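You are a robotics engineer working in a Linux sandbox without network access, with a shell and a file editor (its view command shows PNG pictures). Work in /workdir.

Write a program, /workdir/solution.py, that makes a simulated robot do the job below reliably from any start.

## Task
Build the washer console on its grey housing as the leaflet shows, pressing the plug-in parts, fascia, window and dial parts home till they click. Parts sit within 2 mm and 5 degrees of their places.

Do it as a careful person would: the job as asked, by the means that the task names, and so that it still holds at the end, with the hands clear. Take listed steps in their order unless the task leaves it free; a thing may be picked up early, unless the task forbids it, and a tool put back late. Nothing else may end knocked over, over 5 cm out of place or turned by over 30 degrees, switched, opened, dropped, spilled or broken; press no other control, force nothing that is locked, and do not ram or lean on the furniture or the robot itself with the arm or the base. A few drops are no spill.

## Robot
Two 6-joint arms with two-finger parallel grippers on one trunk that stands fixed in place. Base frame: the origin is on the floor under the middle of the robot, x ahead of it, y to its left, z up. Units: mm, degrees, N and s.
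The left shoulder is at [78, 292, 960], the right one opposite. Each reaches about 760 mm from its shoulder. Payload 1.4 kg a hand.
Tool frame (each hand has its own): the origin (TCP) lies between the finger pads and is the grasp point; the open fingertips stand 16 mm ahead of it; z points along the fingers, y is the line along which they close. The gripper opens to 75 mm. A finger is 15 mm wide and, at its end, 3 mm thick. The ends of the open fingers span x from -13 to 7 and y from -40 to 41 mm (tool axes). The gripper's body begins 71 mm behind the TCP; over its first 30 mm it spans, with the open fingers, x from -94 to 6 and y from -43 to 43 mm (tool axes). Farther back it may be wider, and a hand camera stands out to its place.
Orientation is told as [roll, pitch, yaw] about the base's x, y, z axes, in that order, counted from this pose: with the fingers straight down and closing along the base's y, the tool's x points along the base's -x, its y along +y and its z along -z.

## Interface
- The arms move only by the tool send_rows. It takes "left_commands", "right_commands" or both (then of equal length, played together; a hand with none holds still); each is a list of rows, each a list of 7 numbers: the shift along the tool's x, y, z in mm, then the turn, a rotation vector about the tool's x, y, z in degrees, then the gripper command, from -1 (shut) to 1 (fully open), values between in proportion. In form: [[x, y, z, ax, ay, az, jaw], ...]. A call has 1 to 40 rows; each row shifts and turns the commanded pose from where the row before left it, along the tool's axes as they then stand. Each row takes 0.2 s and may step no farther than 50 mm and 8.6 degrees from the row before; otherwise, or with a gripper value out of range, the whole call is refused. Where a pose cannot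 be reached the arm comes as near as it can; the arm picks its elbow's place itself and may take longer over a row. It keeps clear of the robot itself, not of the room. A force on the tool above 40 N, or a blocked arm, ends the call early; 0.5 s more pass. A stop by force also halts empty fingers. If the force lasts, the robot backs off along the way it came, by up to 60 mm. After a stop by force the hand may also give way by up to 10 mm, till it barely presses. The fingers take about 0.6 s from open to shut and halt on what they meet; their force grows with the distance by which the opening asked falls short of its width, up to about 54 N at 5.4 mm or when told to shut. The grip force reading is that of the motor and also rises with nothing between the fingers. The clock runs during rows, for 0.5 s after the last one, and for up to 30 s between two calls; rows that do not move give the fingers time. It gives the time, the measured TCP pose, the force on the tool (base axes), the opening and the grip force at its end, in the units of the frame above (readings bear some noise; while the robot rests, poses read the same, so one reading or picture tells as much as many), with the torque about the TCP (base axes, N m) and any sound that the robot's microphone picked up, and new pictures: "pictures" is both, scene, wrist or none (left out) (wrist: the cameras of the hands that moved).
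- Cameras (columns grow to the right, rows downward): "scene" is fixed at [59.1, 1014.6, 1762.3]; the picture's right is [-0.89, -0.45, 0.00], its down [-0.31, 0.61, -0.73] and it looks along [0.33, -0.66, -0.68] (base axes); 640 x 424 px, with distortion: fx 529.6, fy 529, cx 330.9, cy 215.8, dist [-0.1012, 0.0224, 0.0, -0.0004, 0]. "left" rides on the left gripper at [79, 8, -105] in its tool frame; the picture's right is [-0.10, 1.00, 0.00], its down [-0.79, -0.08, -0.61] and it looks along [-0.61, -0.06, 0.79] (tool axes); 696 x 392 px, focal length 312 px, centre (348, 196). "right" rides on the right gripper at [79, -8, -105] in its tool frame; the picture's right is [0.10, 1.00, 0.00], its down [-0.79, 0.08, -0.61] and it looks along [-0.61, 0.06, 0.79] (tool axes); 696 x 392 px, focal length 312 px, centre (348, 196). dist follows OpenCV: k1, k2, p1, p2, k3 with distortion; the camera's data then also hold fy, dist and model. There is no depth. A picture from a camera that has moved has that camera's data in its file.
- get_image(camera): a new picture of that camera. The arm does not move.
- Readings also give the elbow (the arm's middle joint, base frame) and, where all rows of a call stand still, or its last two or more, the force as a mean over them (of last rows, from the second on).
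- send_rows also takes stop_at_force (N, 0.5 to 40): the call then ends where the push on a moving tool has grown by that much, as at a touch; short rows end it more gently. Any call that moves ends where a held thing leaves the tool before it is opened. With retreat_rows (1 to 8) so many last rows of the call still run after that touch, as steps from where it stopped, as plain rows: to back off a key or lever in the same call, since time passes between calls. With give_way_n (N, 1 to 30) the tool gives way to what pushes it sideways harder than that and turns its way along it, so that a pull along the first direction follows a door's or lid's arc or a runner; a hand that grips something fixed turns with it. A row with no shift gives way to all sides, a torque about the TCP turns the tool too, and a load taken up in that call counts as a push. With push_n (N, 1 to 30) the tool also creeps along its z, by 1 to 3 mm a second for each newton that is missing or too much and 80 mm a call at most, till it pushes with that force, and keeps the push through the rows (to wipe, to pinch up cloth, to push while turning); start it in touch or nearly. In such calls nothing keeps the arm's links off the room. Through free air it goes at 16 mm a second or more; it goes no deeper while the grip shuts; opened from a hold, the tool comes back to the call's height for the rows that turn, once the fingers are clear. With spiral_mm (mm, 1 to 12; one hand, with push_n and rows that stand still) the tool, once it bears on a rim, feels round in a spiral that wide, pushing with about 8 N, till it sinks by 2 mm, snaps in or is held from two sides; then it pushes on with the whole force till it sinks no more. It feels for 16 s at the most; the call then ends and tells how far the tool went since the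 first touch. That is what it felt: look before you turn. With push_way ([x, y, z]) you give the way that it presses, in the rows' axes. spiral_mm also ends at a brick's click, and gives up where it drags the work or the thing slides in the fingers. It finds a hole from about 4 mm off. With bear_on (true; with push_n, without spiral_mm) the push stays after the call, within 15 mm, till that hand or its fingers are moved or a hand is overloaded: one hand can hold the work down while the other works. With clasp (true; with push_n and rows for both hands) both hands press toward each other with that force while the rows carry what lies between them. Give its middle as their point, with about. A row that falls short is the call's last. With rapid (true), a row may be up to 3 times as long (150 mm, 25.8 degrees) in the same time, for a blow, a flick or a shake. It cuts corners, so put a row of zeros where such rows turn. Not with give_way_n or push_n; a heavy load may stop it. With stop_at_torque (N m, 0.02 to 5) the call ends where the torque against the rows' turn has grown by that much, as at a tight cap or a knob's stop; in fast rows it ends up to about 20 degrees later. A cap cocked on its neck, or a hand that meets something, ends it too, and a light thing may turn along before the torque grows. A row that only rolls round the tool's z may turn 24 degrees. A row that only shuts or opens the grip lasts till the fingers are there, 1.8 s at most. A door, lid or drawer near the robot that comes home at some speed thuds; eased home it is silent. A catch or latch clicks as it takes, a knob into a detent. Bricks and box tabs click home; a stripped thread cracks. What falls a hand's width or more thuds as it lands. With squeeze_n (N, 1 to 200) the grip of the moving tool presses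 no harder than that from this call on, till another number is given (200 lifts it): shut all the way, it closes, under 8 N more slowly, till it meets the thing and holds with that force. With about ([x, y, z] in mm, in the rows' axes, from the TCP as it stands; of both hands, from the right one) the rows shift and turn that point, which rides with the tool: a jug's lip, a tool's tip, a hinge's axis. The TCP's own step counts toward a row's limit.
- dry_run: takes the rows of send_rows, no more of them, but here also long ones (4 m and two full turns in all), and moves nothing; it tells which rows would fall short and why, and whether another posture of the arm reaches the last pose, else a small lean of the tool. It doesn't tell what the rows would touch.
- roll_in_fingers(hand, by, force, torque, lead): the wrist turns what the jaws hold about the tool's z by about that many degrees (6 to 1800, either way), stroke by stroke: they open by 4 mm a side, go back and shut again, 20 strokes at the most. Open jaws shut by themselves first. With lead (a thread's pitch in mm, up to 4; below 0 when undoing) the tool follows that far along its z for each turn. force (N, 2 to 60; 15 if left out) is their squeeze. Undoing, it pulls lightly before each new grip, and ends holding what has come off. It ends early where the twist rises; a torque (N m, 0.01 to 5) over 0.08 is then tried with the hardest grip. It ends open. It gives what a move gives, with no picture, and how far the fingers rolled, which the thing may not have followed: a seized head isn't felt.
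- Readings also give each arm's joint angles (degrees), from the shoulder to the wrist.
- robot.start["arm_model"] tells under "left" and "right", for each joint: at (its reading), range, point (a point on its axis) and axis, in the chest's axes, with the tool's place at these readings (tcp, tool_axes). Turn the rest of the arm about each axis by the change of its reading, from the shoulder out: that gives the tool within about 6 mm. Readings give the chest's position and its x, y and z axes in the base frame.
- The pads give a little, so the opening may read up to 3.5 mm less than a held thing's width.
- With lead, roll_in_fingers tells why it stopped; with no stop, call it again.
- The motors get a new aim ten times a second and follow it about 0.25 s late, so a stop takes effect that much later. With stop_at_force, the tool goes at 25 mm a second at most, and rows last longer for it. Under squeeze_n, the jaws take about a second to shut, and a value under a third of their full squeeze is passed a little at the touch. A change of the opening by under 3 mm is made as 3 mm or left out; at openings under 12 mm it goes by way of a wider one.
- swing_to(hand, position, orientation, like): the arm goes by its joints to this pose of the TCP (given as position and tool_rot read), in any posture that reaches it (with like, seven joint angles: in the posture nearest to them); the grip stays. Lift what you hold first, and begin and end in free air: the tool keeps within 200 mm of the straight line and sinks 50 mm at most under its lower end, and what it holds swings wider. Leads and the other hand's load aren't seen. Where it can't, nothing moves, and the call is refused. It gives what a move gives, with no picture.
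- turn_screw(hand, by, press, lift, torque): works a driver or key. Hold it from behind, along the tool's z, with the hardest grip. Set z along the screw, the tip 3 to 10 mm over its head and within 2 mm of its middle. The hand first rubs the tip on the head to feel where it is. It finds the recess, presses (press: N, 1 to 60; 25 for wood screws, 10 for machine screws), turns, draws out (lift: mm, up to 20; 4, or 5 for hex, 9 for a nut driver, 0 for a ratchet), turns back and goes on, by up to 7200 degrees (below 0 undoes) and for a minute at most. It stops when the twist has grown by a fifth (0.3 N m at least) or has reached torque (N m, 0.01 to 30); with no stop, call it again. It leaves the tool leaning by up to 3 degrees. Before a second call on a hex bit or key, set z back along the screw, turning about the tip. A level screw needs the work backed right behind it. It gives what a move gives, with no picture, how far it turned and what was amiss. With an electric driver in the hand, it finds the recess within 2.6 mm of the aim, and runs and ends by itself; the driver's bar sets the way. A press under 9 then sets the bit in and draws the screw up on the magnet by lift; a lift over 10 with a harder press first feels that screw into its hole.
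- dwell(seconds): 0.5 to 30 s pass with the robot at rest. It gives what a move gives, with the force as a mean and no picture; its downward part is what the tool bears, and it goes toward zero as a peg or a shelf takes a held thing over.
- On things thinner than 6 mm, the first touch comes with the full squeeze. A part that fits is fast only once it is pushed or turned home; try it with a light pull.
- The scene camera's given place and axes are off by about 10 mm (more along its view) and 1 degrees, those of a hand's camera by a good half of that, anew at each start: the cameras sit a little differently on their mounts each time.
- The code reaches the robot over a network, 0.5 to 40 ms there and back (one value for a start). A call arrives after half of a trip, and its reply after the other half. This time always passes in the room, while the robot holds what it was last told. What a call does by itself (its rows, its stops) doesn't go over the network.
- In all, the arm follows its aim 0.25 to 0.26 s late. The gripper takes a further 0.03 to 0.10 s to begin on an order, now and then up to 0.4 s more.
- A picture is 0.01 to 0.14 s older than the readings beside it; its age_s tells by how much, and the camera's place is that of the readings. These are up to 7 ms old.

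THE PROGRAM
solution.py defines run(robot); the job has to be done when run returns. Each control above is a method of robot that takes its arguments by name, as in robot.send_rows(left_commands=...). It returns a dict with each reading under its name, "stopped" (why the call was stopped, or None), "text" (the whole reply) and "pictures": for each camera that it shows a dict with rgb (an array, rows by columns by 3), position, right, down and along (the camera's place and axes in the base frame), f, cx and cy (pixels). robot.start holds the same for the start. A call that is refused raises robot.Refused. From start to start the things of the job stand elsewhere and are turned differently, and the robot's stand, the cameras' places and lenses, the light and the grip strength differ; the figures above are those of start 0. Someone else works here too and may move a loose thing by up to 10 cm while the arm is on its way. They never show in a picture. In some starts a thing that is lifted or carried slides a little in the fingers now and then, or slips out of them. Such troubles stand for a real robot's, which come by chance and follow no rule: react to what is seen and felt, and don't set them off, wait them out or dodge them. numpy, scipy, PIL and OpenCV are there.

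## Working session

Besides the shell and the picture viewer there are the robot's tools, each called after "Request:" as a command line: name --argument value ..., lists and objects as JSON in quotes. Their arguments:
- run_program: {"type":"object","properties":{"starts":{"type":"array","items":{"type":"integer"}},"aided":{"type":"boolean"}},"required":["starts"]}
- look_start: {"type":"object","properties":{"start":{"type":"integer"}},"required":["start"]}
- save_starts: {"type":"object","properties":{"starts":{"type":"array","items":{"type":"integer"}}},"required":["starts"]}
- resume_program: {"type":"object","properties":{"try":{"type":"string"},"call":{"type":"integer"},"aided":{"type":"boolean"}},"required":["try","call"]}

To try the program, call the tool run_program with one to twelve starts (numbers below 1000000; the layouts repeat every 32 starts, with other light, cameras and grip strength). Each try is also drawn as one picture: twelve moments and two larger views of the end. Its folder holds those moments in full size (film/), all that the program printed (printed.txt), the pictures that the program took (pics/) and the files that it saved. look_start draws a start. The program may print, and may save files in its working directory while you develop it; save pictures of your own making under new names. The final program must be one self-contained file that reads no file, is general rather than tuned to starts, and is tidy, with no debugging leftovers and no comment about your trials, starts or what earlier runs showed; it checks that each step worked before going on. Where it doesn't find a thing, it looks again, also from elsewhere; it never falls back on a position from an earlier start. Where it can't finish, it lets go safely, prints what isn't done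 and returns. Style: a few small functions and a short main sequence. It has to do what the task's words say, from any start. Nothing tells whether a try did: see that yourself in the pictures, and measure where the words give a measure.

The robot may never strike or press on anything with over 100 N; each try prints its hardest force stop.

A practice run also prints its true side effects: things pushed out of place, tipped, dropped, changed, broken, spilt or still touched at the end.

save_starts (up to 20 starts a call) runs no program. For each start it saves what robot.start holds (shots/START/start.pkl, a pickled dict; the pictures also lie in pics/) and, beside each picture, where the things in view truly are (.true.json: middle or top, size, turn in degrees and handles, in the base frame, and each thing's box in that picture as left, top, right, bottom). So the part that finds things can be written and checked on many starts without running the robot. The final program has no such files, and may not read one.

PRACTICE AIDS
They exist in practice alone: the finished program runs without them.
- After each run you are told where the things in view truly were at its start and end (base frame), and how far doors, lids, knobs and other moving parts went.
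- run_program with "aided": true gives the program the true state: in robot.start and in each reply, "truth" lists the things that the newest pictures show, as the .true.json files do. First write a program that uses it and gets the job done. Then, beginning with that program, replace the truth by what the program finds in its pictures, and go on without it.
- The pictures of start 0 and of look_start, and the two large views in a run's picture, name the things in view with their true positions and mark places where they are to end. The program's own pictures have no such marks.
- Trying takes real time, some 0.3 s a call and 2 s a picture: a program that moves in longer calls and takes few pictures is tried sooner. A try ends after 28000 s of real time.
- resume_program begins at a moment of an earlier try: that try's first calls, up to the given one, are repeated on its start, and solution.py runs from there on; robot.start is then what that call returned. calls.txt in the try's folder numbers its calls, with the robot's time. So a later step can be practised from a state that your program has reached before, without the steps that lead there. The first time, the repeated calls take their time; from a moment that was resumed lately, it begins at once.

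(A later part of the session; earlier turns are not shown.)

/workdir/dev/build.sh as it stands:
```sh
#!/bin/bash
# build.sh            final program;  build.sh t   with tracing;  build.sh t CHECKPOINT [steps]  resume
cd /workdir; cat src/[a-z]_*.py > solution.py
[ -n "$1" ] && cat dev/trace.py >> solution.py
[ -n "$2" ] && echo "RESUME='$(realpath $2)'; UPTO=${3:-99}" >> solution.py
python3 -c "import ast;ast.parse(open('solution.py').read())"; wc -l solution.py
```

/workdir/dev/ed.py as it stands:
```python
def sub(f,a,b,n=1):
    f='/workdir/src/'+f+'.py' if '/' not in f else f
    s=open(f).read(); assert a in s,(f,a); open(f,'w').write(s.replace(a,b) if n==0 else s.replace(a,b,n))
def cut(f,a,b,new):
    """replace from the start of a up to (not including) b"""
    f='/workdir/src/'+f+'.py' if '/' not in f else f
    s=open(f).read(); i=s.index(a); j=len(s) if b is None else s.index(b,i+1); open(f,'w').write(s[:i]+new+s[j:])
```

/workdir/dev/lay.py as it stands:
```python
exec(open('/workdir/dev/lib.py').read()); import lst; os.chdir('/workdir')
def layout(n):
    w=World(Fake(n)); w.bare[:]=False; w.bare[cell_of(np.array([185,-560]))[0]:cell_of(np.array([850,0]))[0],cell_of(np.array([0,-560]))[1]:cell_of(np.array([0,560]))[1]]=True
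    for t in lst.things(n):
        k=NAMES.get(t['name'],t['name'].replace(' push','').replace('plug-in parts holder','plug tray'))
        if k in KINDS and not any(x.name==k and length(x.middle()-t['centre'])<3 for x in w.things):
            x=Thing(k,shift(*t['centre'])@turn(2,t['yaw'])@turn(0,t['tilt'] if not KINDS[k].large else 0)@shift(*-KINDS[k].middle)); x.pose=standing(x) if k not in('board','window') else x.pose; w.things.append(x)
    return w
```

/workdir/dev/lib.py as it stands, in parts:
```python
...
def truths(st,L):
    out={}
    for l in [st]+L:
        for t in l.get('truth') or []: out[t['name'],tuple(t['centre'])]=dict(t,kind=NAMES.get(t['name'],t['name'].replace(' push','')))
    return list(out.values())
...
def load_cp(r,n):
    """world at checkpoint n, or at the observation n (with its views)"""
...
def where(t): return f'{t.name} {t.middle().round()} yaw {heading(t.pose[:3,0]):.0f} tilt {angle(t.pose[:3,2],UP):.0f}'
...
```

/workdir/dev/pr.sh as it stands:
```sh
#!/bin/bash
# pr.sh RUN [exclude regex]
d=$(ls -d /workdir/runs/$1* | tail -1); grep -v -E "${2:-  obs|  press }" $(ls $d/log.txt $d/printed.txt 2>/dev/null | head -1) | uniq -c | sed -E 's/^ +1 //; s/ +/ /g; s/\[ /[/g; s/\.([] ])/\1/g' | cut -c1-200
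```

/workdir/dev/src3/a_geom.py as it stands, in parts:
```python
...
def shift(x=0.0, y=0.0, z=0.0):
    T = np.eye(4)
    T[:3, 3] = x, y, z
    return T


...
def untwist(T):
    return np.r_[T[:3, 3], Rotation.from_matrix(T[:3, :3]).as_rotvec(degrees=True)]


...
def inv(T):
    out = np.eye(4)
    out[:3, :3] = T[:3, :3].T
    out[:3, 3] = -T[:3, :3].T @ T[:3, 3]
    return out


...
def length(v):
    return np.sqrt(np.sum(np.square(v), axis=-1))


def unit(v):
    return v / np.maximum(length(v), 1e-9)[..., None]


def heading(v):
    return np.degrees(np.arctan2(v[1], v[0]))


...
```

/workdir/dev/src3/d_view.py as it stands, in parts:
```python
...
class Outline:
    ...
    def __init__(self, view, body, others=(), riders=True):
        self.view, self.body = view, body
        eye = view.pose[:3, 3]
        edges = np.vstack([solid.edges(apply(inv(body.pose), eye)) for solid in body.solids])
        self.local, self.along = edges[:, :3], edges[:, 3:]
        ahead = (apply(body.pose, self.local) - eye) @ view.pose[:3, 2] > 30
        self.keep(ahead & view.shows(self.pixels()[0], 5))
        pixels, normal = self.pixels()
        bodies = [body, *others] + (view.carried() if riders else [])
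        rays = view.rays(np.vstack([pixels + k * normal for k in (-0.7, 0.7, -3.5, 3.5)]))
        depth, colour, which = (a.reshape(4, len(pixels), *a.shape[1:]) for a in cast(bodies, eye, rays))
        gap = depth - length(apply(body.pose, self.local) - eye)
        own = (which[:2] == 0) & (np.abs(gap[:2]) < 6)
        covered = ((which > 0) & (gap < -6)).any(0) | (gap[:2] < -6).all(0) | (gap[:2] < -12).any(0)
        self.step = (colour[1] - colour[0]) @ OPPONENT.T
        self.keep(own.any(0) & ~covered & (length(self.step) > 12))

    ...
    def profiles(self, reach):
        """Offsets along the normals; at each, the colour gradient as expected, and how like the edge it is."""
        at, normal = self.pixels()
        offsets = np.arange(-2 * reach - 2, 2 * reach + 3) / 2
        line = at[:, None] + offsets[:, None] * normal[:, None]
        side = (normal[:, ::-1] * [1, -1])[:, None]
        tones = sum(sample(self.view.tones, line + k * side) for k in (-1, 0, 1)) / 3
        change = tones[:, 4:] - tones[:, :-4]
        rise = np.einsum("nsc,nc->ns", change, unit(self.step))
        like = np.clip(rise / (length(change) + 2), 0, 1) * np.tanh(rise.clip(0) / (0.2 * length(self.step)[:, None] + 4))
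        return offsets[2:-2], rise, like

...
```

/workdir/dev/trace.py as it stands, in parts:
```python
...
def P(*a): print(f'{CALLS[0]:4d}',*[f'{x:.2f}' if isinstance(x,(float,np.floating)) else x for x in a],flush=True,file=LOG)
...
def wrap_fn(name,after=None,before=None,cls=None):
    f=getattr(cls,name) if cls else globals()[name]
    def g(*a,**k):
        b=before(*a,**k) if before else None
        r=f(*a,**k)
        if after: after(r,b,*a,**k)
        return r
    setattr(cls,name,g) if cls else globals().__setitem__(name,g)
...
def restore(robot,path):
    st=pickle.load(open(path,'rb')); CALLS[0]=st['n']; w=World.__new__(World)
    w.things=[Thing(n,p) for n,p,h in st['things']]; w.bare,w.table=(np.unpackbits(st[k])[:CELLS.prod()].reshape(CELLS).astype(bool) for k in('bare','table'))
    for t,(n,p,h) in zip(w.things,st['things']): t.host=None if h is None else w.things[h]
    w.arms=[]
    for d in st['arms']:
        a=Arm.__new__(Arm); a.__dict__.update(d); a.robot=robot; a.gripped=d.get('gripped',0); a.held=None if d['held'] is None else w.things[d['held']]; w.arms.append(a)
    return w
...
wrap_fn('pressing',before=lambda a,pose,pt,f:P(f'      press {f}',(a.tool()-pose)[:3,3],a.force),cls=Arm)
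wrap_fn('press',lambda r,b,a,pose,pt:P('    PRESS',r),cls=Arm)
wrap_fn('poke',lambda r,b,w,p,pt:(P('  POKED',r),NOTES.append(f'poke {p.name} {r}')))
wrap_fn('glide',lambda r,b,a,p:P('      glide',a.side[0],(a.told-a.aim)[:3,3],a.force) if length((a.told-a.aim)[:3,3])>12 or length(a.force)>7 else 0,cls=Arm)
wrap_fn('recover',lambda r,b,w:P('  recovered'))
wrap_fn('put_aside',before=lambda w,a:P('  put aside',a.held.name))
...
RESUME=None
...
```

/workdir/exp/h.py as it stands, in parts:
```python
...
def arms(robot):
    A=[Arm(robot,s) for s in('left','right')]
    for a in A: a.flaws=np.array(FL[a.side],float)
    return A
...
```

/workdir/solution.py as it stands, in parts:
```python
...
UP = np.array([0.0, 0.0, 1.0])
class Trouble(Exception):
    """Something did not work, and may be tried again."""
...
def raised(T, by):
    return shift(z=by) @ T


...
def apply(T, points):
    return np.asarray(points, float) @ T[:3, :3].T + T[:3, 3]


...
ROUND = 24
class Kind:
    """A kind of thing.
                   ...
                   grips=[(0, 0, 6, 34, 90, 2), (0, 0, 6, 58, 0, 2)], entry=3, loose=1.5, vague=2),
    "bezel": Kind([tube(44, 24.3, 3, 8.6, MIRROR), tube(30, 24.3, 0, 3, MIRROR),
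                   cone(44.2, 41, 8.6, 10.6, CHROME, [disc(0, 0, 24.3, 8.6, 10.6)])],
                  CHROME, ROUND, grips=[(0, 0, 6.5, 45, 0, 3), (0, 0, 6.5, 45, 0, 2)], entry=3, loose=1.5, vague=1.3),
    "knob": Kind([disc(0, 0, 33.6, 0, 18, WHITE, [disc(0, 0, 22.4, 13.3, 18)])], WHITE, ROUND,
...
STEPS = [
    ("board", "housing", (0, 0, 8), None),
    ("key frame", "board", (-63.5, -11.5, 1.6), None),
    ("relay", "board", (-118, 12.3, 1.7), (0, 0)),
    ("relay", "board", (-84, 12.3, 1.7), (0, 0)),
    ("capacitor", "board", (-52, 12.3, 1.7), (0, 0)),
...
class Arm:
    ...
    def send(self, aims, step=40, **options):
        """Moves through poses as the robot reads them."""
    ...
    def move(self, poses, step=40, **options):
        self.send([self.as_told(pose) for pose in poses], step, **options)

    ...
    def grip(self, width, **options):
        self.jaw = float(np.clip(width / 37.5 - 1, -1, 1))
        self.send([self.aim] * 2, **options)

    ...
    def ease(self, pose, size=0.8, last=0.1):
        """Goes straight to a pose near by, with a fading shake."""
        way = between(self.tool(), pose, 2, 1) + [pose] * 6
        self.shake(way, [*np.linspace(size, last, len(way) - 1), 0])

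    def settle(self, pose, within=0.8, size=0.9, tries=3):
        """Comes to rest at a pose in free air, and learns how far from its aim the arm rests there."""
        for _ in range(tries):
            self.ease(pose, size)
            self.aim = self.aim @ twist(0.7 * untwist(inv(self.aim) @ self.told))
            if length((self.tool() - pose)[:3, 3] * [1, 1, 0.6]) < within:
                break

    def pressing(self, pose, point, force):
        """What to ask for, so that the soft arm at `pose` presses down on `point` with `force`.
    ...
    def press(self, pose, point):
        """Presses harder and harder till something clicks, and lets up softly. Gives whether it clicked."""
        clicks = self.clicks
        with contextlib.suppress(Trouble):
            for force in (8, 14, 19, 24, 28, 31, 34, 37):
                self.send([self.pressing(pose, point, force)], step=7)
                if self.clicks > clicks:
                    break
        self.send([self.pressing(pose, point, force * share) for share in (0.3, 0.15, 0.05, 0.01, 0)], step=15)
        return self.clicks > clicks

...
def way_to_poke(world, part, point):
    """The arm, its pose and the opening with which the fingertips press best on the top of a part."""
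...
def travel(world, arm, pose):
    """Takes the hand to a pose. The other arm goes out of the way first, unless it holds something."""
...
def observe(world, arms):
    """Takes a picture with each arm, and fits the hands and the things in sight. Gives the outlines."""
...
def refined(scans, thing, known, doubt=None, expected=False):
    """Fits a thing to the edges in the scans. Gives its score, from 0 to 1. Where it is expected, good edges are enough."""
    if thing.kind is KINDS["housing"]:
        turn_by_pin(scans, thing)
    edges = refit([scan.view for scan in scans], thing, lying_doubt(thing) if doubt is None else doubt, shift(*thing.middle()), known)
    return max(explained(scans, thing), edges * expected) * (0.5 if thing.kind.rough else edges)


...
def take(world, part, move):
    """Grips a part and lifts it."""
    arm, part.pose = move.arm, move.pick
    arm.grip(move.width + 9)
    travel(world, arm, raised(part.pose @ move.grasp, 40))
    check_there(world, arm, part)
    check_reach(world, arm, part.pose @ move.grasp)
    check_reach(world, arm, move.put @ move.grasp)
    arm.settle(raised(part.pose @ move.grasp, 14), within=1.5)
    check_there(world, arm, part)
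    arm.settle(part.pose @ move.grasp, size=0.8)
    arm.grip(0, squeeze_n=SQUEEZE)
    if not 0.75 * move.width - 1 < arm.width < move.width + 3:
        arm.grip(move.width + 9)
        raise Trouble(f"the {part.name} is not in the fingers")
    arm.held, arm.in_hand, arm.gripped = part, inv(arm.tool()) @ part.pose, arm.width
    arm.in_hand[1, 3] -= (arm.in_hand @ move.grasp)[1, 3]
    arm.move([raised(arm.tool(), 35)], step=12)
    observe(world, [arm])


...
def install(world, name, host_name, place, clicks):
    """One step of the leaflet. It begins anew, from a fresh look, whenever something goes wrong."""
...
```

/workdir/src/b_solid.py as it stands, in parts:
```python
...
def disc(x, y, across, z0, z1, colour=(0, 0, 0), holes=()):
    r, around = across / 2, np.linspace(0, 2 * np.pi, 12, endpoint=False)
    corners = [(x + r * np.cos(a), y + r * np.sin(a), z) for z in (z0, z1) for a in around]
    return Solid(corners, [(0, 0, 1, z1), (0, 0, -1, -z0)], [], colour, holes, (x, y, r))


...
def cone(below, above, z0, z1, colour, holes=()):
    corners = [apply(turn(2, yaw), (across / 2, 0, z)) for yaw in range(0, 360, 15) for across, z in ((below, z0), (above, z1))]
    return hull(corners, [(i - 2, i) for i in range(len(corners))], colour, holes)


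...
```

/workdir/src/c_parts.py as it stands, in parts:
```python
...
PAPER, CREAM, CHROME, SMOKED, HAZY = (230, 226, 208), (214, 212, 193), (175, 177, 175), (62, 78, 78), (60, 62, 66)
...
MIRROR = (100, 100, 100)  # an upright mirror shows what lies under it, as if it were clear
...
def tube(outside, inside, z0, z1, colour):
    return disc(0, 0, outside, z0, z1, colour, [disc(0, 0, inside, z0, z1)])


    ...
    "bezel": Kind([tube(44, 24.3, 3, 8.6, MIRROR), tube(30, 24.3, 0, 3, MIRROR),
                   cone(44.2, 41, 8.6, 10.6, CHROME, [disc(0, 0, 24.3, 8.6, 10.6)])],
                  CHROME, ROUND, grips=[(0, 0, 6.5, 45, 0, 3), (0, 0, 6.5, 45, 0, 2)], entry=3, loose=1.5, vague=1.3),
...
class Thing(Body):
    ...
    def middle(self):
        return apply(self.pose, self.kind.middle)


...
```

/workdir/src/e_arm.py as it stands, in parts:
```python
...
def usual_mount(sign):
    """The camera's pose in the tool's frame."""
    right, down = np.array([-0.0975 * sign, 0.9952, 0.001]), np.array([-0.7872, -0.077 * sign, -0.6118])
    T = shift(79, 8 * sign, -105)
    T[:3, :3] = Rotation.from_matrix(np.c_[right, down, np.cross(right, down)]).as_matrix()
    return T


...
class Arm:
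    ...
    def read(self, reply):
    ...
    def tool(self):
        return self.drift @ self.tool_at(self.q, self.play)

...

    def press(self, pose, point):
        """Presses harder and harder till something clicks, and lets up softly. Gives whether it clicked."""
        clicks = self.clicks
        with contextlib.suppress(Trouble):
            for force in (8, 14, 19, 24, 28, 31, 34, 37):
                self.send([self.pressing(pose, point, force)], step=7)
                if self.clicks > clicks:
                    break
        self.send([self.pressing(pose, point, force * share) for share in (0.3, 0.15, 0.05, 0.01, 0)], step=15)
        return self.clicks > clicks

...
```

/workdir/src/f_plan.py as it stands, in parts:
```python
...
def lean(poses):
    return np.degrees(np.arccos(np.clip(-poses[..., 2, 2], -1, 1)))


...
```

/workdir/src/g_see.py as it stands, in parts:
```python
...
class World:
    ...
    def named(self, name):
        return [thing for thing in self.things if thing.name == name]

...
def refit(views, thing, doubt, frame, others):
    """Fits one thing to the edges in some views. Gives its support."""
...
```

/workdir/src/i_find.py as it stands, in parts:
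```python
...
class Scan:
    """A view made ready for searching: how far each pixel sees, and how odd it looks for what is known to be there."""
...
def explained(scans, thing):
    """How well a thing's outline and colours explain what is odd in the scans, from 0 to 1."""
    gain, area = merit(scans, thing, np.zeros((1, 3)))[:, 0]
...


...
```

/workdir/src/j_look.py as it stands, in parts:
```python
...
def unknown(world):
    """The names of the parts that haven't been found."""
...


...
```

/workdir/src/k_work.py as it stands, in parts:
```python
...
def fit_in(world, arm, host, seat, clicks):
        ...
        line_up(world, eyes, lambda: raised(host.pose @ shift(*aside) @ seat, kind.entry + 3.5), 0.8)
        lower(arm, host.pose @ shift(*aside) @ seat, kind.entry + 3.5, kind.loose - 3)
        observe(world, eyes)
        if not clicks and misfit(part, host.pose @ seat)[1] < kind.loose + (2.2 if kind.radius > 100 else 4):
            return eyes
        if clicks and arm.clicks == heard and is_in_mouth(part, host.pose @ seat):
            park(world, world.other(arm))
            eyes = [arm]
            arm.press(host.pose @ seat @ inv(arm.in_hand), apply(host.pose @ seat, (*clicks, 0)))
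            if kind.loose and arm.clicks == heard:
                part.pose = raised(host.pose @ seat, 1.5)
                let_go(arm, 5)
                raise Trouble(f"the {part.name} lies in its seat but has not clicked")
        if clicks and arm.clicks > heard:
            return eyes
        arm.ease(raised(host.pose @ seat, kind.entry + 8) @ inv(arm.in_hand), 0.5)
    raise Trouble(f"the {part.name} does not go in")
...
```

View /workdir/v/a.png

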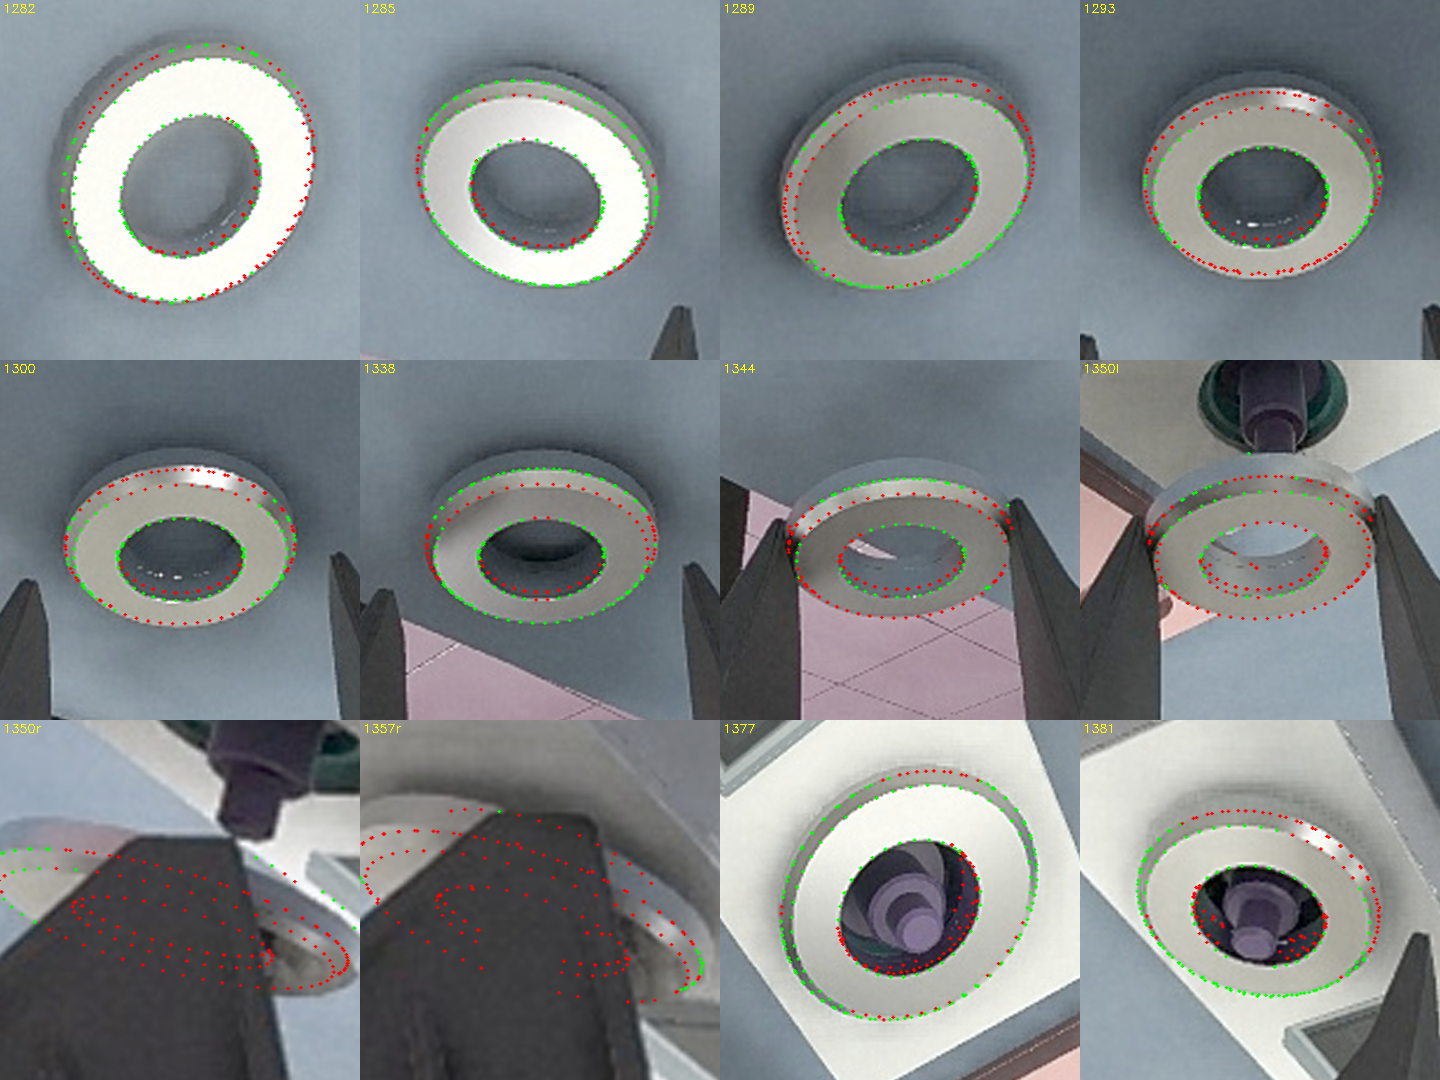

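```bash
cd /workdir; sed -n '1295,1310p' runs/040_start103/calls.txt | cut -c1-260; grep -E "^1(29[0-9]|30[0-9]|33[0-9]|34[0-9]) " runs/040_start103/log.txt; cat > /tmp/a.py <<'E'
exec(open('/workdir/dev/lib.py').read())
for n in (1293,1300,1331,1338,1344):
    w=load_cp('040_start103',n); a=w.arms[0]; t=w.named('bezel')[0]
    print(n,where(t),t.pose[:3,3],'tool',a.tool()[:3,3],heading(-a.tool()[:3,0]),lean(a.tool()),a.width, untwist(a.drift))
print(a.flaws,untwist(inv(usual_mount(1))@a.mount))
E
python3 /tmp/a.py
```

```text
1295 2914.5 s dry_run
1296 2914.8 s dry_run
1297 2914.8 s dry_run
1298 2919.2 s send_rows
1299 2921.3 s send_rows
1300 2922.1 s send_rows
1301 2926.7 s send_rows
1302 2929.2 s send_rows
1303 2930.5 s send_rows
1304 2932.1 s send_rows
1305 2933.4 s send_rows
1306 2935.0 s send_rows
1307 2935.6 s dry_run
1308 2943.8 s send_rows
1309 2944.5 s send_rows
1310 2945.2 s dry_run
1293       obs l drift [-0.6 -0.4  3.5  0.1 -0.6  0. ]
1293     there edges 0.40 share 0.85 moved [-1.6 -0.6  0. ]
1300       obs l drift [-1.6 -0.7  4.4  0.1 -0.5 -0. ]
1300     there edges 0.47 share 0.83 moved [ 0.1 -0.7  0. ]
1303 TROUBLE the bezel is not in the fingers
1306   recovered
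1309       obs l drift [-0.   1.6  2.8 -0.4  0.1  0.1]
1331       obs l drift [ 0.8  0.5  2.3 -0.  -0.   0. ]
1331     there edges 0.53 share 0.83 moved [-0.5  0.6  0. ]
1338       obs l drift [ 0.7  0.5  2.1 -0.  -0.1  0. ]
1338     there edges 0.47 share 0.82 moved [0.5 0.4 0. ]
1344       obs l drift [ 0.7  0.5  2.1 -0.  -0.1  0. ] sup 0.28
1344   taken w 43.00 in hand [-2.   0.5 -0.3  0.9 -0.4 -0.5]
1348     watcher [-169.6 -169.1  120.9]
1293 bezel [330.  22. 745.] yaw -43 tilt 2 [329.78  22.05 739.41] tool [330.71  19.75 798.96] 47.611549334845016 17.884293727854324 54.2 [ 7.73  6.11 -5.85  0.35 -0.46 -0.05]
1300 bezel [330.  22. 745.] yaw -43 tilt 2 [329.91  21.38 739.43] tool [327.8   19.7  771.68] 46.742322587445706 18.013621998659755 54.2 [ 7.81  5.91 -6.01  0.32 -0.39  0.  ]
1331 bezel [316.  29. 745.] yaw 136 tilt 2 [315.42  29.13 739.3 ] tool [320.34  31.23 796.19] -133.16852177011899 21.44967173231039 53.7 [ 0.4  -0.58 -2.44 -0.02 -0.01  0.  ]
1338 bezel [316.  30. 745.] yaw 136 tilt 2 [315.89  29.51 739.31] tool [318.41  33.09 773.33] -133.49784561216904 22.066423755928916 53.7 [-0.32 -1.99 -1.89 -0.11  0.04  0.  ]
1344 bezel [315.  30. 777.] yaw 136 tilt 2 [314.48  29.79 771.94] tool [318.69  34.46 790.8 ] -133.69060750060171 21.471448256515952 43.0 [-0.32 -1.99 -1.89 -0.11  0.04  0.  ]
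[ 0.22  0.47  0.05  0.83  0.14 -0.27  0.   -0.1   0.24 -1.61 -0.68] [ 1.8   1.46 -1.35  0.21  0.4  -0.14]
```

```bash
cd /workdir; export OMP_NUM_THREADS=1; cat dev/ed.py; cat > /tmp/e.py <<'E'
exec(open('/workdir/dev/ed.py').read())
sub('c_parts',"[disc(0, 0, 24.3, 8.6, 10.6)]","[disc(0, 0, 24.3, -50, 10.6)]")
sub('d_view',"""        self.view, self.body = view, body
""","""        self.view, self.body, self.shiny = view, body, tuple(body.solids[0].colour) == MIRROR
""")
sub('d_view',"""        rise = np.einsum("nsc,nc->ns", change, unit(self.step))
        like = np.clip(rise / (length(change) + 2), 0, 1) * np.tanh(rise.clip(0) / (0.2 * length(self.step)[:, None] + 4))
""","""        rise = length(change) if self.shiny else np.einsum("nsc,nc->ns", change, unit(self.step))
        enough = 14 if self.shiny else 0.2 * length(self.step)[:, None] + 4
        like = np.clip(rise / (length(change) + 2), 0, 1) * np.tanh(rise.clip(0) / enough)
""")
E
python3 /tmp/e.py; cat > /tmp/a.py <<'E'
exec(open('/workdir/dev/lib.py').read())
for n in (1282,1285,1289,1293,1300,1331,1338,1344,1350,1377,1381,1384):
    w=load_cp('040_start103',n); a=w.arms[0]; t=w.named('bezel')[0]; v=a.view; b=t.pose.copy()
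    s=refit([v],t,np.r_[2,2,2,2,2,2.],shift(*t.middle()),[x for x in w.things if x is not t])
    print(n,round(s,2),untwist(inv(b)@t.pose)[:3],'along',(t.pose-b)[:3,3]@unit(t.middle()-v.pose[:3,3]),round(explained([Scan(v,[x for x in w.things if x is not t])],t),2))
E
python3 /tmp/a.py
```

```text
def sub(f,a,b,n=1):
    f='/workdir/src/'+f+'.py' if '/' not in f else f
    s=open(f).read(); assert a in s,(f,a); open(f,'w').write(s.replace(a,b) if n==0 else s.replace(a,b,n))
def cut(f,a,b,new):
    """replace from the start of a up to (not including) b"""
    f='/workdir/src/'+f+'.py' if '/' not in f else f
    s=open(f).read(); i=s.index(a); j=len(s) if b is None else s.index(b,i+1); open(f,'w').write(s[:i]+new+s[j:])
1282 0.61 [-0.46  0.05  1.15] along -1.2395033593150082 0.9
1285 0.75 [0.61 0.24 0.79] along -1.012899570220183 0.86
1289 0.73 [ 0.51 -1.13  1.59] along -1.9884099446549046 0.84
1293 0.75 [ 0.06 -0.41  1.1 ] along -1.085438986440099 0.87
1300 0.73 [ 0.   -0.15  0.4 ] along -0.3756458012511345 0.85
1331 0.71 [-0.21 -1.3   1.23] along -1.7908459404620891 0.84
1338 0.69 [-0.3  -1.9   1.48] along -2.418026583732542 0.81
1344 0.65 [ 0.21 -2.15  1.47] along -2.5816757345641412 0.73
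1350 0.67 [-0.3  -4.    2.58] along -4.7528263757382545 0.58
1377 0.72 [ 0.01 -0.05  0.26] along -0.24267185622549622 0.33
1381 0.66 [ 0.59 -0.16  0.61] along -0.8636648716149661 0.39
1384 0.69 [ 0.06 -0.85  0.61] along -1.0444686544045045 0.41
```

```bash
cd /workdir; export OMP_NUM_THREADS=1; cat > /tmp/a.py <<'E'
exec(open('/workdir/dev/lib.py').read())
D=[]
for r,ns in (('040_start103',(1282,1285,1289,1293,1300,1331,1338,1344,1350,1377,1381)),):
  for n in ns:
    w=load_cp(r,n); D.append((w,w.arms[0].view,w.named('bezel')[0]))
def score(inner,top,h,outer=45):
    S=[];A=[]
    for w,v,t in D:
        b=t.pose.copy(); t.solids=[tube(outer-.2,inner,3,10.6-h,MIRROR),tube(30,inner,0,3,MIRROR),cone(outer,top,10.6-h,10.6,CHROME,[disc(0,0,inner,-50,10.6)])]
        S.append(refit([v],t,np.r_[3,3,3,2,2,2.],shift(*t.middle()),[x for x in w.things if x is not t])); A.append((t.pose-b)[:3,3]@unit(t.middle()-v.pose[:3,3])); t.pose=b
    return np.mean(S).round(3),np.round(A,1)
for p in [(24.7,41.7,2),(25,41.7,2),(25.3,41.7,2),(24.4,41.7,2),(24.7,41.2,2),(24.7,42.2,2),(24.7,41.7,1.6),(24.7,41.7,2.4),(24.7,41,2.4)]: print(p,*score(*p))
E
python3 /tmp/a.py
```

```text
(24.7, 41.7, 2) 0.702 [ 1.   1.6  0.5  1.3  2.   0.7 -0.1 -1.  -3.   2.3  1.6]
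(25, 41.7, 2) 0.684 [ 2.3  1.7  0.6  1.4  2.1  0.9 -0.  -0.7 -2.9  2.3  1.6]
(25.3, 41.7, 2) 0.665 [11.1  2.2  0.7  1.3  2.   1.1 -0.1 -0.5 -2.9  2.3  1.5]
(24.4, 41.7, 2) 0.71 [ 0.7  1.4  0.2  0.9  1.9  0.4 -0.3 -1.3 -3.1  2.2  1.7]
(24.7, 41.2, 2) 0.704 [ 0.3  0.4 -0.5 -0.   1.5 -0.3 -0.6 -1.9 -3.6  2.   1.3]
(24.7, 42.2, 2) 0.674 [ 2.6  3.6  1.4  2.   2.1  1.3  0.4 -0.1 -2.1  2.1  1.6]
(24.7, 41.7, 1.6) 0.681 [ 1.1  1.3  0.2  0.7  2.4  0.7  0.3 -0.5 -2.6  2.7  1.9]
(24.7, 41.7, 2.4) 0.709 [ 1.2  1.9  0.8  1.1  2.1  0.3  0.1 -0.6 -2.7  1.8  1.6]
(24.7, 41, 2.4) 0.688 [ 0.6  0.7 -0.7 -0.3  1.2 -0.7 -0.5 -1.6 -2.9  1.6  1. ]
```

```bash
cd /workdir; export OMP_NUM_THREADS=1; cat > /tmp/e.py <<'E'
exec(open('/workdir/dev/ed.py').read())
cut('c_parts','    "bezel": Kind(','                  CHROME, ROUND','''    "bezel": Kind([tube(44.6, 24.4, 3, 8.4, MIRROR), tube(30, 24.4, 0, 3, MIRROR),
                   cone(44.8, 41.3, 8.4, 10.6, CHROME, [disc(0, 0, 24.4, -50, 10.6)])],
''')
sub('i_find',"return max(explained(scans, thing), edges * expected) * (0.5","return max(explained(scans, thing), 0.7 * expected) * (0.5")
sub('e_arm',"(8, 14, 19, 24, 28, 31, 34, 37)","(8, 14, 19, 24, 28, 31, 34)")
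sub('k_work','''        arm.grip(move.width + 9)
        raise Trouble(f"the {part.name} is not in the fingers")''','''        arm.grip(move.width + 9)
        raise Trouble(f"the {part.name} is not in the fingers")''')
sub('/workdir/dev/trace.py',"wrap_fn('recover'","wrap_fn('grip',lambda r,b,a,w,**k:P('    shut',a.width) if not w else 0,cls=Arm)\nwrap_fn('recover'")
E
python3 /tmp/e.py; dev/build.sh t runs/038_start103/cp_1279.pkl; cat >> solution.py <<'E'
def _resume(spy):
    w=restore(spy,RESUME)
    steps=STEPS[sum(t.host is not None for t in w.things):]
    install(w,*steps[0])
    part=w.named('bezel')[0]
    arm, tool, opening = way_to_poke(w, part, (0,0))
    P('EXPERIMENT',arm.side,lean(tool),opening)
    hold = inv(part.pose) @ tool
    arm.grip(opening); travel(w, arm, raised(tool, 30)); observe(w, [arm]); arm.settle(raised(part.pose @ hold, 8)); observe(w, [arm])
    arm.ease(raised(part.pose @ hold, -1), 0.5)
    pose=raised(part.pose @ hold, -2); pt=apply(part.pose,(0,0,10.6))
    for f in (8,14,19,24,28,31): arm.send([arm.pressing(pose,pt,f)],step=7)
    def rep(tag): P(tag,(arm.tool()-pose)[:3,3],arm.force,'aim off',(arm.aim-arm.told)[:3,3],arm.reply['text'][:600].replace('\n',' | '))
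    rep('31')
    for i in range(2):
        try: arm.send([arm.aim]*5,push_n=30,push_way=[float(x) for x in arm.aim[:3,:3].T@-UP])
        except Trouble: pass
        rep('push')
        P('   pic',[round(x,1) for x in arm.q])
    arm.send([arm.aim]*3,pictures='wrist'); rep('after')
    arm.aim=arm.told
    arm.move([raised(arm.tool(), 60)], step=15); rep('up')
E
```

```text
2125 solution.py
```

Request:
resume_program --try "038_start103" --call 1279

```text
start 103: the program crashed; ended at 3101 s after 99 calls; force stops 0; side effects: none; picture: runs/041_start103/film.png
truly, at the start (base frame, mm): console housing middle [513.0, 109.0, 749.0], turned -94.0 degrees; circuit board middle [355.0, 386.0, 751.0], turned 75.0 degrees; key frame middle [607.0, 423.0, 746.0], turned -89.0 degrees; red push key middle [437.0, 395.0, 755.0], turned 162.0 degrees; blue push key middle [363.0, 160.0, 755.0], turned -161.0 degrees; grey push key middle [294.0, 212.0, 755.0], turned -40.0 degrees; grey push key middle [312.0, -239.0, 755.0], turned 85.0 degrees; grey push key middle [405.0, -123.0, 755.0], turned -79.0 degrees; green push key middle [315.0, -39.0, 755.0], turned 167.0 degrees; light ring middle [334.0, -151.0, 751.0], turned 95.0 degrees; console fascia middle [623.0, 132.0, 756.0], turned -89.0 degrees; relay middle [710.0, 375.0, 747.0], turned -77.0 degrees; relay middle [352.0, 209.0, 747.0], turned 72.0 degrees; film capacitor middle [567.0, 514.0, 745.0], turned 162.0 degrees; buzzer middle [363.0, 114.0, 748.0], turned -131.0 degrees; time display middle [652.0, 354.0, 746.0], turned 87.0 degrees
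truly, at the end (base frame, mm): console housing middle [514.0, 108.0, 749.0], turned -94.0 degrees; circuit board middle [514.0, 109.0, 759.0], turned -94.0 degrees; red push key middle [511.0, 225.0, 768.0], turned -46.0 degrees; blue push key middle [510.0, 204.0, 768.0], turned 53.0 degrees; grey push key middle [507.0, 162.0, 768.0], turned -117.0 degrees; grey push key middle [508.0, 183.0, 768.0], turned -142.0 degrees; grey push key middle [505.0, 141.0, 768.0], turned -100.0 degrees; green push key middle [504.0, 120.0, 768.0], turned 13.0 degrees; light ring middle [507.0, -2.0, 761.0], turned 121.0 degrees; console fascia middle [514.0, 108.0, 761.0], turned -94.0 degrees; time display middle [511.0, 63.0, 764.0], turned -94.0 degrees; selector rotor middle [506.0, -1.0, 772.0], turned -167.0 degrees; display window middle [511.0, 63.0, 779.0], turned 86.0 degrees; dial bezel middle [506.0, -1.0, 779.0], turned 37.0 degrees; programme grip middle [699.0, 169.0, 749.0], turned -160.0 degrees; centre cap middle [675.0, -247.0, 745.0], turned 40.0 degrees
cpu 33 real 155 mem 220; 1327 stopped in row 2 (left hand): the arm was blocked (hand on something outside); the commanded pose is now the measured one; 1331 the bezel lies in its seat but has not clicked; poke bezel True; 1378 stopped in row 2 (left hand): the arm was blocked (hand on something outside); the commanded pose is now the measured one
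Traceback (most recent call last):
  File "solution.py", line 2119, in run
    try: _run(spy) if not RESUME else _resume(spy)
                                      ~~~~~~~^^^^^
  File "solution.py", line 2145, in _resume
    arm.send([arm.aim]*3,pictures='wrist'); rep('after')
    ~~~~~~~~^^^^^^^^^^^^^^^^^^^^^^^^^^^^^^
  File "solution.py", line 795, in send
    raise Trouble(self.reply["stopped"] or "a pose is out of reach")
<run_path>.Trouble: stopped in row 2 (left hand): the arm was blocked (hand on something outside); the commanded pose is now the measured one
```

```bash
cd /workdir; dev/pr.sh 041_start103 "  obs" | grep -v "clear way"; grep -E "^13(7[0-9]) " runs/041_start103/log.txt | tail -12
```

```text
1288 found bezel [331 23 745] yaw -15 tilt 2 moved 1.0 0 best 0.48
1288 MOVE bezel left w 45 final leans 18 20
1293 there edges 0.67 share 0.86 moved [-1.1 -0.5 0.1]
1299 there edges 0.75 share 0.85 moved [-0.1 -0.1 0 ]
1303 shut 43.70
1305 taken w 43.70 in hand [-1.8 0.6 0.2 2.4 -1.7 -1 ]
1309 watcher [-1 -302.2 155.4]
1311 guess 0.58 [0 0.4 -0.3 0.3 -0.1 0 ]
1311 load [-0.7 -0.1 1.3 0.1 -0.5 0 ] sup 0.58 base 0.64 w 43.70
1315 lined [0.2 -1.7 -1 -0.4 0 0.1]
1318 misfit is_in_mouth [1.9 3 ] [0 -1.9 2.9 0.1 -0.4 -0.1]
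1320 press 8 [-1.5 1.2 2.9] [0.5 -0.5 2.3]
1321 press 14 [-1.7 2.1 0.4] [-1.1 1.8 7.9]
1322 press 19 [-2.4 2.2 -0.6] [0.2 -0.7 15.1]
1323 press 24 [-2.4 2.3 -1.5] [0.9 -0.5 18.3]
1324 press 28 [-2.4 0.5 -2.4] [-2.8 1.9 23.3]
1325 press 31 [-2.3 0.1 -3.5] [-5.6 4.8 27.7]
1326 press 34 [-2.3 -0.7 -4.2] [-5.2 5.2 30.7]
1327 # stopped in row 2 (left hand): the arm was blocked (hand on something outside); the commanded pose is now the measured one
1327 TROUBLE stopped in row 2 (left hand): the arm was blocked (hand on something outside); the commanded pose is now the measured one
1327 press 10.2 [-2.6 0.1 3 ] [0.3 0.3 0.7]
1327 press 5.1 [-2.6 0.1 3 ] [0.3 0.3 0.7]
1327 press 1.7000000000000002 [-2.6 0.1 3 ] [0.3 0.3 0.7]
1327 press 0.34 [-2.6 0.1 3 ] [0.3 0.3 0.7]
1327 press 0 [-2.6 0.1 3 ] [0.3 0.3 0.7]
1328 PRESS False
1331 TROUBLE the bezel lies in its seat but has not clicked
1334 recovered
1346 found bezel [504 -1 780] yaw -124 tilt 3 moved 0.8 3 best 0.39
1346 misfit is_in_mouth [0.6 2 ] [0.5 0.3 1.3 2.7 0.3 -29.9]
1357 press 8 [0.2 -0.5 -0.1] [0.3 -0.2 0.7]
1358 press 14 [-0.7 0.4 -2.3] [1.3 -1 9.2]
1359 press 19 [-1.1 1 -3.8] [0.7 -0.8 13.8]
1360 # snap 
1360 press 5.7 [-1.3 1.3 -6.3] [1.4 -0.8 18.3]
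1360 press 2.85 [-1.3 1.3 -6.3] [1.4 -0.8 18.3]
1360 press 0.9500000000000001 [-1.3 1.3 -6.3] [1.4 -0.8 18.3]
1360 press 0.19 [-1.3 1.3 -6.3] [1.4 -0.8 18.3]
1360 press 0 [-1.3 1.3 -6.3] [1.4 -0.8 18.3]
1361 PRESS True
1362 POKED True
1362 CHECKPOINT DONE bezel cpu 31 real 136 mem 220
1362 EXPERIMENT left 20.00 31
1369 press 8 [0 -1 2.4] [-0.3 -0.9 1.7]
1370 press 14 [-0.7 -0.1 0.3] [0.9 -0.1 7.5]
1371 press 19 [-1.5 -0 -1.5] [-0.2 -0.7 13.2]
1372 press 24 [-1.1 0.1 -2.7] [-2 0.6 17.9]
1373 press 28 [-0.6 -0.2 -3.5] [-5.4 1.9 23.3]
1374 press 31 [-0 -0.2 -4.3] [-6.8 3.3 26.8]
1375 31 [-0.8 0.4 -6.5] [-7.1 3 29.2] aim off [-35.5 27.3 -102 ] clock: 3096.7 | left_position: [502.2, -6.0, 796.7] | left_tool_rot: [-1.3, -22.4, -29.3] | left_contact_force: [-7.1, 3.0, 29.2] | lef
1376 push [-0.6 0.2 -9.2] [-7 4.2 28.4] aim off [-35.8 27.3 -99.3] clock: 3098.3 | left_position: [502.5, -6.0, 794.0] | left_tool_rot: [-1.3, -22.1, -29.3] | left_contact_force: [-7.0, 4.2, 28.4] | l
1376 pic [np.float64(34.5), np.float64(58.3), np.float64(60.6), np.float64(39.0), np.float64(90.6), np.float64(4.8)]
1377 push [-0.2 -0 -10.1] [-7.6 3.6 29.6] aim off [-36.2 27.5 -98.4] clock: 3099.8 | left_position: [502.9, -6.2, 793.1] | left_tool_rot: [-1.3, -22.1, -29.3] | left_contact_force: [-7.6, 3.6, 29.6] |
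1377 pic [np.float64(34.5), np.float64(58.5), np.float64(60.4), np.float64(39.0), np.float64(90.6), np.float64(4.8)]
1378 # stopped in row 2 (left hand): the arm was blocked (hand on something outside); the commanded pose is now the measured one
1378 TROUBLE stopped in row 2 (left hand): the arm was blocked (hand on something outside); the commanded pose is now the measured one
1370       press 14 [-0.7 -0.1  0.3] [ 0.9 -0.1  7.5]
1371       press 19 [-1.5 -0.  -1.5] [-0.2 -0.7 13.2]
1372       press 24 [-1.1  0.1 -2.7] [-2.   0.6 17.9]
1373       press 28 [-0.6 -0.2 -3.5] [-5.4  1.9 23.3]
1374       press 31 [-0.  -0.2 -4.3] [-6.8  3.3 26.8]
1375 31 [-0.8  0.4 -6.5] [-7.1  3.  29.2] aim off [ -35.5   27.3 -102. ] clock: 3096.7 | left_position: [502.2, -6.0, 796.7] | left_tool_rot: [-1.3, -22.4, -29.3] | left_contact_force: [-7.1, 3.0, 29.2] | left_wrist_torque: [0.13, 0.13, 0.08] | left_grip_width: 31.3 | left_grip_force: 0.1 | left_joint angles: [34.5, 57.7, 0.0, 61.1, 38.8, 90.6, 4.8] | left_elbow: [259.9, 162.0, 1101.0] | right_position: [240.7, -505.9, 922.1] | right_tool_rot: [-0.5, 2.4, -49.1] | right_contact_force: [-0.3, 0.7, -0.2] | right_wrist_torque: [0.0, -0.01, 0.0] | right_grip_width: 7.8 | right_grip_force: 0.0 | right_joint angles: [-48.5, 13.6, 0.0, 103.0, 65.8, 90.5, 0.5] | right_elbow: [113.8, -362.2, 1217.0] | left 
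1376 push [-0.6  0.2 -9.2] [-7.   4.2 28.4] aim off [-35.8  27.3 -99.3] clock: 3098.3 | left_position: [502.5, -6.0, 794.0] | left_tool_rot: [-1.3, -22.1, -29.3] | left_contact_force: [-7.0, 4.2, 28.4] | left_mean force: [-6.91, 3.84, 29.27] | left_wrist_torque: [0.1, 0.1, 0.09] | left_grip_width: 31.3 | left_grip_force: 0.7 | left_joint angles: [34.5, 58.3, 0.0, 60.5, 39.1, 90.6, 4.8] | left_elbow: [262.0, 162.0, 1098.9] | right_position: [240.7, -505.9, 922.1] | right_tool_rot: [-0.5, 2.4, -49.1] | right_contact_force: [0.4, -0.4, 0.2] | right_mean force: [0.12, 0.17, -0.3] | right_wrist_torque: [-0.02, 0.01, -0.01] | right_grip_width: 7.8 | right_grip_force: 0.1 | right_joint angles: [-48.5, 13
1376    pic [np.float64(34.5), np.float64(58.3), np.float64(60.6), np.float64(39.0), np.float64(90.6), np.float64(4.8)]
1377 push [ -0.2  -0.  -10.1] [-7.6  3.6 29.6] aim off [-36.2  27.5 -98.4] clock: 3099.8 | left_position: [502.9, -6.2, 793.1] | left_tool_rot: [-1.3, -22.1, -29.3] | left_contact_force: [-7.6, 3.6, 29.6] | left_mean force: [-6.59, 3.83, 29.26] | left_wrist_torque: [0.13, 0.14, 0.11] | left_grip_width: 31.3 | left_grip_force: 0.3 | left_joint angles: [34.5, 58.4, 0.0, 60.5, 38.9, 90.6, 4.7] | left_elbow: [261.7, 160.9, 1098.1] | right_position: [240.7, -505.9, 922.1] | right_tool_rot: [-0.5, 2.4, -49.1] | right_contact_force: [0.1, -0.4, 0.4] | right_mean force: [0.31, -0.04, -0.12] | right_wrist_torque: [-0.01, 0.03, -0.01] | right_grip_width: 7.8 | right_grip_force: 0.0 | right_joint angles: [-48.5
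1377    pic [np.float64(34.5), np.float64(58.5), np.float64(60.4), np.float64(39.0), np.float64(90.6), np.float64(4.8)]
1378    #  stopped in row 2 (left hand): the arm was blocked (hand on something outside); the commanded pose is now the measured one
1378 TROUBLE stopped in row 2 (left hand): the arm was blocked (hand on something outside); the commanded pose is now the measured one
```

```bash
cd /workdir; export OMP_NUM_THREADS=1; cat lst.py; cat > /tmp/e.py <<'E'
exec(open('/workdir/dev/ed.py').read())
sub('e_arm','''    def press(self, pose, point):
        """Presses harder and harder till something clicks, and lets up softly. Gives whether it clicked."""''','''    def press(self, pose, point, most=31):
        """Presses harder and harder till something clicks, and lets up softly. Gives whether it clicked."""''')
sub('e_arm',"(8, 14, 19, 24, 28, 31, 34):","np.unique(np.minimum((8, 14, 19, 24, 28, 31), most)):")
sub('k_work',"apply(host.pose @ seat, (*clicks, 0)))","apply(host.pose @ seat, (*clicks, 0)), 24 if kind.loose else 31)")
sub('/workdir/dev/trace.py',"lambda r,b,a,pose,pt:P('    PRESS',r)","lambda r,b,a,*x:P('    PRESS',r)")
E
python3 /tmp/e.py; cat > /tmp/a.py <<'E'
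exec(open('/workdir/dev/lay.py').read())
for n in range(32):
    w=layout(n); h=w.named('housing')[0]
    far=[f'{t.name}{t.middle()[:2].round().astype(int)}' for t in w.things if t.kind.grips and min(length(t.middle()[:2]-[60,300*s]) for s in(1,-1))>560]
    print(n,h.middle()[:2].round(),round(heading(h.pose[:3,0])),'miss',unknown(w),'far',*far)
E
python3 /tmp/a.py
```

```text
import json,sys,glob
def things(s):
    out={}
    for c in ['scene','left','right']:
        for t in json.load(open(f'shots/{s}/pics/000_{c}.true.json'))['things']:
            out[(t['name'],tuple(t['centre']))]=t
    return list(out.values())
if __name__=='__main__':
  for s in sys.argv[1:]:
    print('==',s)
    for t in things(s):
        print(' ',t['name'],t['centre'],t['size'],t['yaw'],t['tilt'],t['foot_top_z'],{k:v for k,v in t.items() if k not in('name','centre','size','yaw','tilt','foot_top_z','box')} or '')Traceback (most recent call last):
  File "/tmp/a.py", line 5, in <module>
    print(n,h.middle()[:2].round(),round(heading(h.pose[:3,0])),'miss',unknown(w),'far',*far)
                                                                       ~~~~~~~^^^
  File "/workdir/src/j_look.py", line 72, in unknown
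    wanted = collections.Counter(NAMES[:len(STEPS) + 1])
                                 ~~~~~^^^^^^^^^^^^^^^^^
KeyError: slice(None, 21, None)
```

```bash
cd /workdir; export OMP_NUM_THREADS=1; sed -i 's/^NAMES={/ALIAS={/; s/kind=NAMES.get/kind=ALIAS.get/' dev/lib.py; sed -i 's/k=NAMES.get/k=ALIAS.get/' dev/lay.py; python3 /tmp/a.py; python3 lst.py 4
```

```text
0 [525.  98.] -92 miss ['rotor', 'window', 'bezel', 'knob', 'cap'] far key frame[644 387] grey key[ 637 -159] fascia[639 110] capacitor[582 519]
1 [410.   0.] -90 miss ['rotor', 'window', 'bezel', 'knob', 'cap'] far grey key[586  17] buzzer[588  78]
2 [423. -53.] -88 miss ['rotor', 'window', 'bezel', 'knob', 'cap'] far grey key[569  31] capacitor[638 218]
3 [465. -86.] -91 miss ['rotor', 'window', 'bezel', 'knob', 'cap'] far key frame[730 189] buzzer[618 -98]
4 [ 525. -101.] -89 miss ['rotor', 'window', 'bezel', 'knob', 'cap'] far key frame[671 179] grey key[ 682 -221] light ring[ 642 -320] fascia[ 605 -100] relay[594  73] buzzer[660  55]
5 [567.   7.] -92 miss ['rotor', 'window', 'bezel', 'knob', 'cap'] far key frame[705 286] light ring[ 802 -349] fascia[676  26] capacitor[741   1]
6 [ 440. -101.] -92 miss ['rotor', 'window', 'bezel', 'knob', 'cap'] far relay[676 165]
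7 [513. 109.] -94 miss ['rotor', 'window', 'bezel', 'knob', 'cap'] far key frame[607 423] fascia[623 132] relay[710 375] display[652 354]
8 [393.  52.] -88 miss ['buzzer', 'window', 'bezel', 'knob', 'cap'] far
9 [405.  34.] -92 miss ['relay', 'window', 'bezel', 'knob', 'cap'] far key frame[576  39] buzzer[662 286]
10 [459.   9.] -91 miss ['grey key', 'window', 'bezel', 'knob', 'cap'] far fascia[569  -7] relay[658 203] buzzer[634  49]
11 [412.  -4.] -95 miss ['rotor', 'window', 'bezel', 'knob', 'cap'] far green key[573  29] light ring[ 665 -194] relay[610   8]
12 [446.  59.] -86 miss ['rotor', 'window', 'bezel', 'knob', 'cap'] far key frame[685 357] grey key[ 605 -121] relay[663 246] buzzer[634 137]
13 [390.  22.] -92 miss ['rotor', 'window', 'bezel', 'knob', 'cap'] far light ring[593 -95]
14 [450.  14.] -94 miss ['rotor', 'window', 'bezel', 'knob', 'cap'] far light ring[ 714 -334] fascia[542   5] relay[636  -2] capacitor[642 186]
15 [417. -18.] -85 miss ['rotor', 'window', 'bezel', 'knob', 'cap'] far
16 [406. 110.] -88 miss ['rotor', 'window', 'bezel', 'knob', 'cap'] far light ring[581  18]
17 [449. -22.] -92 miss ['rotor', 'window', 'bezel', 'knob', 'cap'] far fascia[596  24]
18 [ 443. -132.] -89 miss ['rotor', 'window', 'bezel', 'knob', 'cap'] far green key[ 612 -125] relay[604 -14] relay[628 121] capacitor[700 144]
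19 [449. -29.] -86 miss ['rotor', 'window', 'bezel', 'knob', 'cap'] far
20 [398. -50.] -89 miss ['rotor', 'window', 'bezel', 'knob', 'cap'] far relay[675 146] buzzer[720 243]
21 [515. 109.] -88 miss ['rotor', 'window', 'bezel', 'knob', 'cap'] far key frame[716 422] light ring[705 162] fascia[605 100]
22 [448.  68.] -88 miss ['rotor', 'window', 'bezel', 'knob', 'cap'] far key frame[615 158] light ring[ 639 -194] display[657 369]
23 [402. -70.] -86 miss ['rotor', 'window', 'bezel', 'knob', 'cap'] far green key[ 589 -114]
24 [461.  -1.] -95 miss ['rotor', 'window', 'bezel', 'knob', 'cap'] far red key[625  45] light ring[ 639 -143] fascia[555   0] display[654 304]
25 [510. -27.] -90 miss ['rotor', 'window', 'bezel', 'knob', 'cap'] far key frame[697 247] fascia[595 -47]
26 [478. 121.] -90 miss ['rotor', 'window', 'bezel', 'knob', 'cap'] far capacitor[648 400] buzzer[656   5]
27 [420. -52.] -94 miss ['relay', 'window', 'bezel', 'knob', 'cap'] far relay[677 154] buzzer[650 214]
28 [410.  60.] -89 miss ['rotor', 'window', 'bezel', 'knob', 'cap'] far key frame[665 318] green key[593 -93]
29 [459. -73.] -88 miss ['rotor', 'window', 'bezel', 'knob', 'cap'] far fascia[576 -32]
30 [421.  17.] -93 miss ['rotor', 'window', 'bezel', 'knob', 'cap'] far key frame[639 362]
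31 [ 459. -103.] -96 miss ['rotor', 'window', 'bezel', 'knob', 'cap'] far light ring[ 620 -373] relay[734 127]
== 4
  console housing [525.0, -101.0, 749.0] [294.0, 60.0, 18.0] -89.0 0 [740.0, 758.0] 
  circuit board [436.0, -82.0, 763.0] [281.0, 47.0, 22.0] -93.0 0 [752.0, 774.0] 
  key frame [671.0, 179.0, 746.0] [147.0, 22.0, 12.0] -98.0 0 [740.0, 752.0] 
  red push key [355.0, -414.0, 755.0] [14.0, 14.0, 30.0] -9.0 0 [740.0, 770.0] 
  blue push key [342.0, -79.0, 755.0] [14.0, 14.0, 30.0] 70.0 0 [740.0, 770.0] 
  grey push key [382.0, 84.0, 755.0] [14.0, 14.0, 30.0] 75.0 0 [740.0, 770.0] 
  grey push key [682.0, -221.0, 755.0] [14.0, 14.0, 30.0] 50.0 0 [740.0, 770.0] 
  grey push key [381.0, -93.0, 755.0] [14.0, 14.0, 30.0] 101.0 0 [740.0, 770.0] 
  green push key [339.0, 3.0, 755.0] [14.0, 14.0, 30.0] -33.0 0 [740.0, 770.0] 
  light ring [642.0, -320.0, 751.0] [42.0, 40.0, 22.0] -129.0 0 [740.0, 762.0] 
  console fascia [605.0, -100.0, 756.0] [294.0, 60.0, 33.0] -90.0 0 [740.0, 773.0] 
  relay [595.0, 310.0, 747.0] [19.0, 15.0, 20.0] -18.0 90 [740.0, 755.0] 
  relay [594.0, 73.0, 747.0] [19.0, 15.0, 20.0] 27.0 90 [740.0, 755.0] 
  film capacitor [369.0, -136.0, 745.0] [18.0, 11.0, 20.0] 138.0 90 [740.0, 751.0] 
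  buzzer [660.0, 55.0, 748.0] [14.0, 14.0, 16.0] 72.0 0 [740.0, 756.0] 
  time display [360.0, 209.0, 746.0] [50.0, 24.0, 16.0] 84.0 22 [734.0, 757.0] 
```

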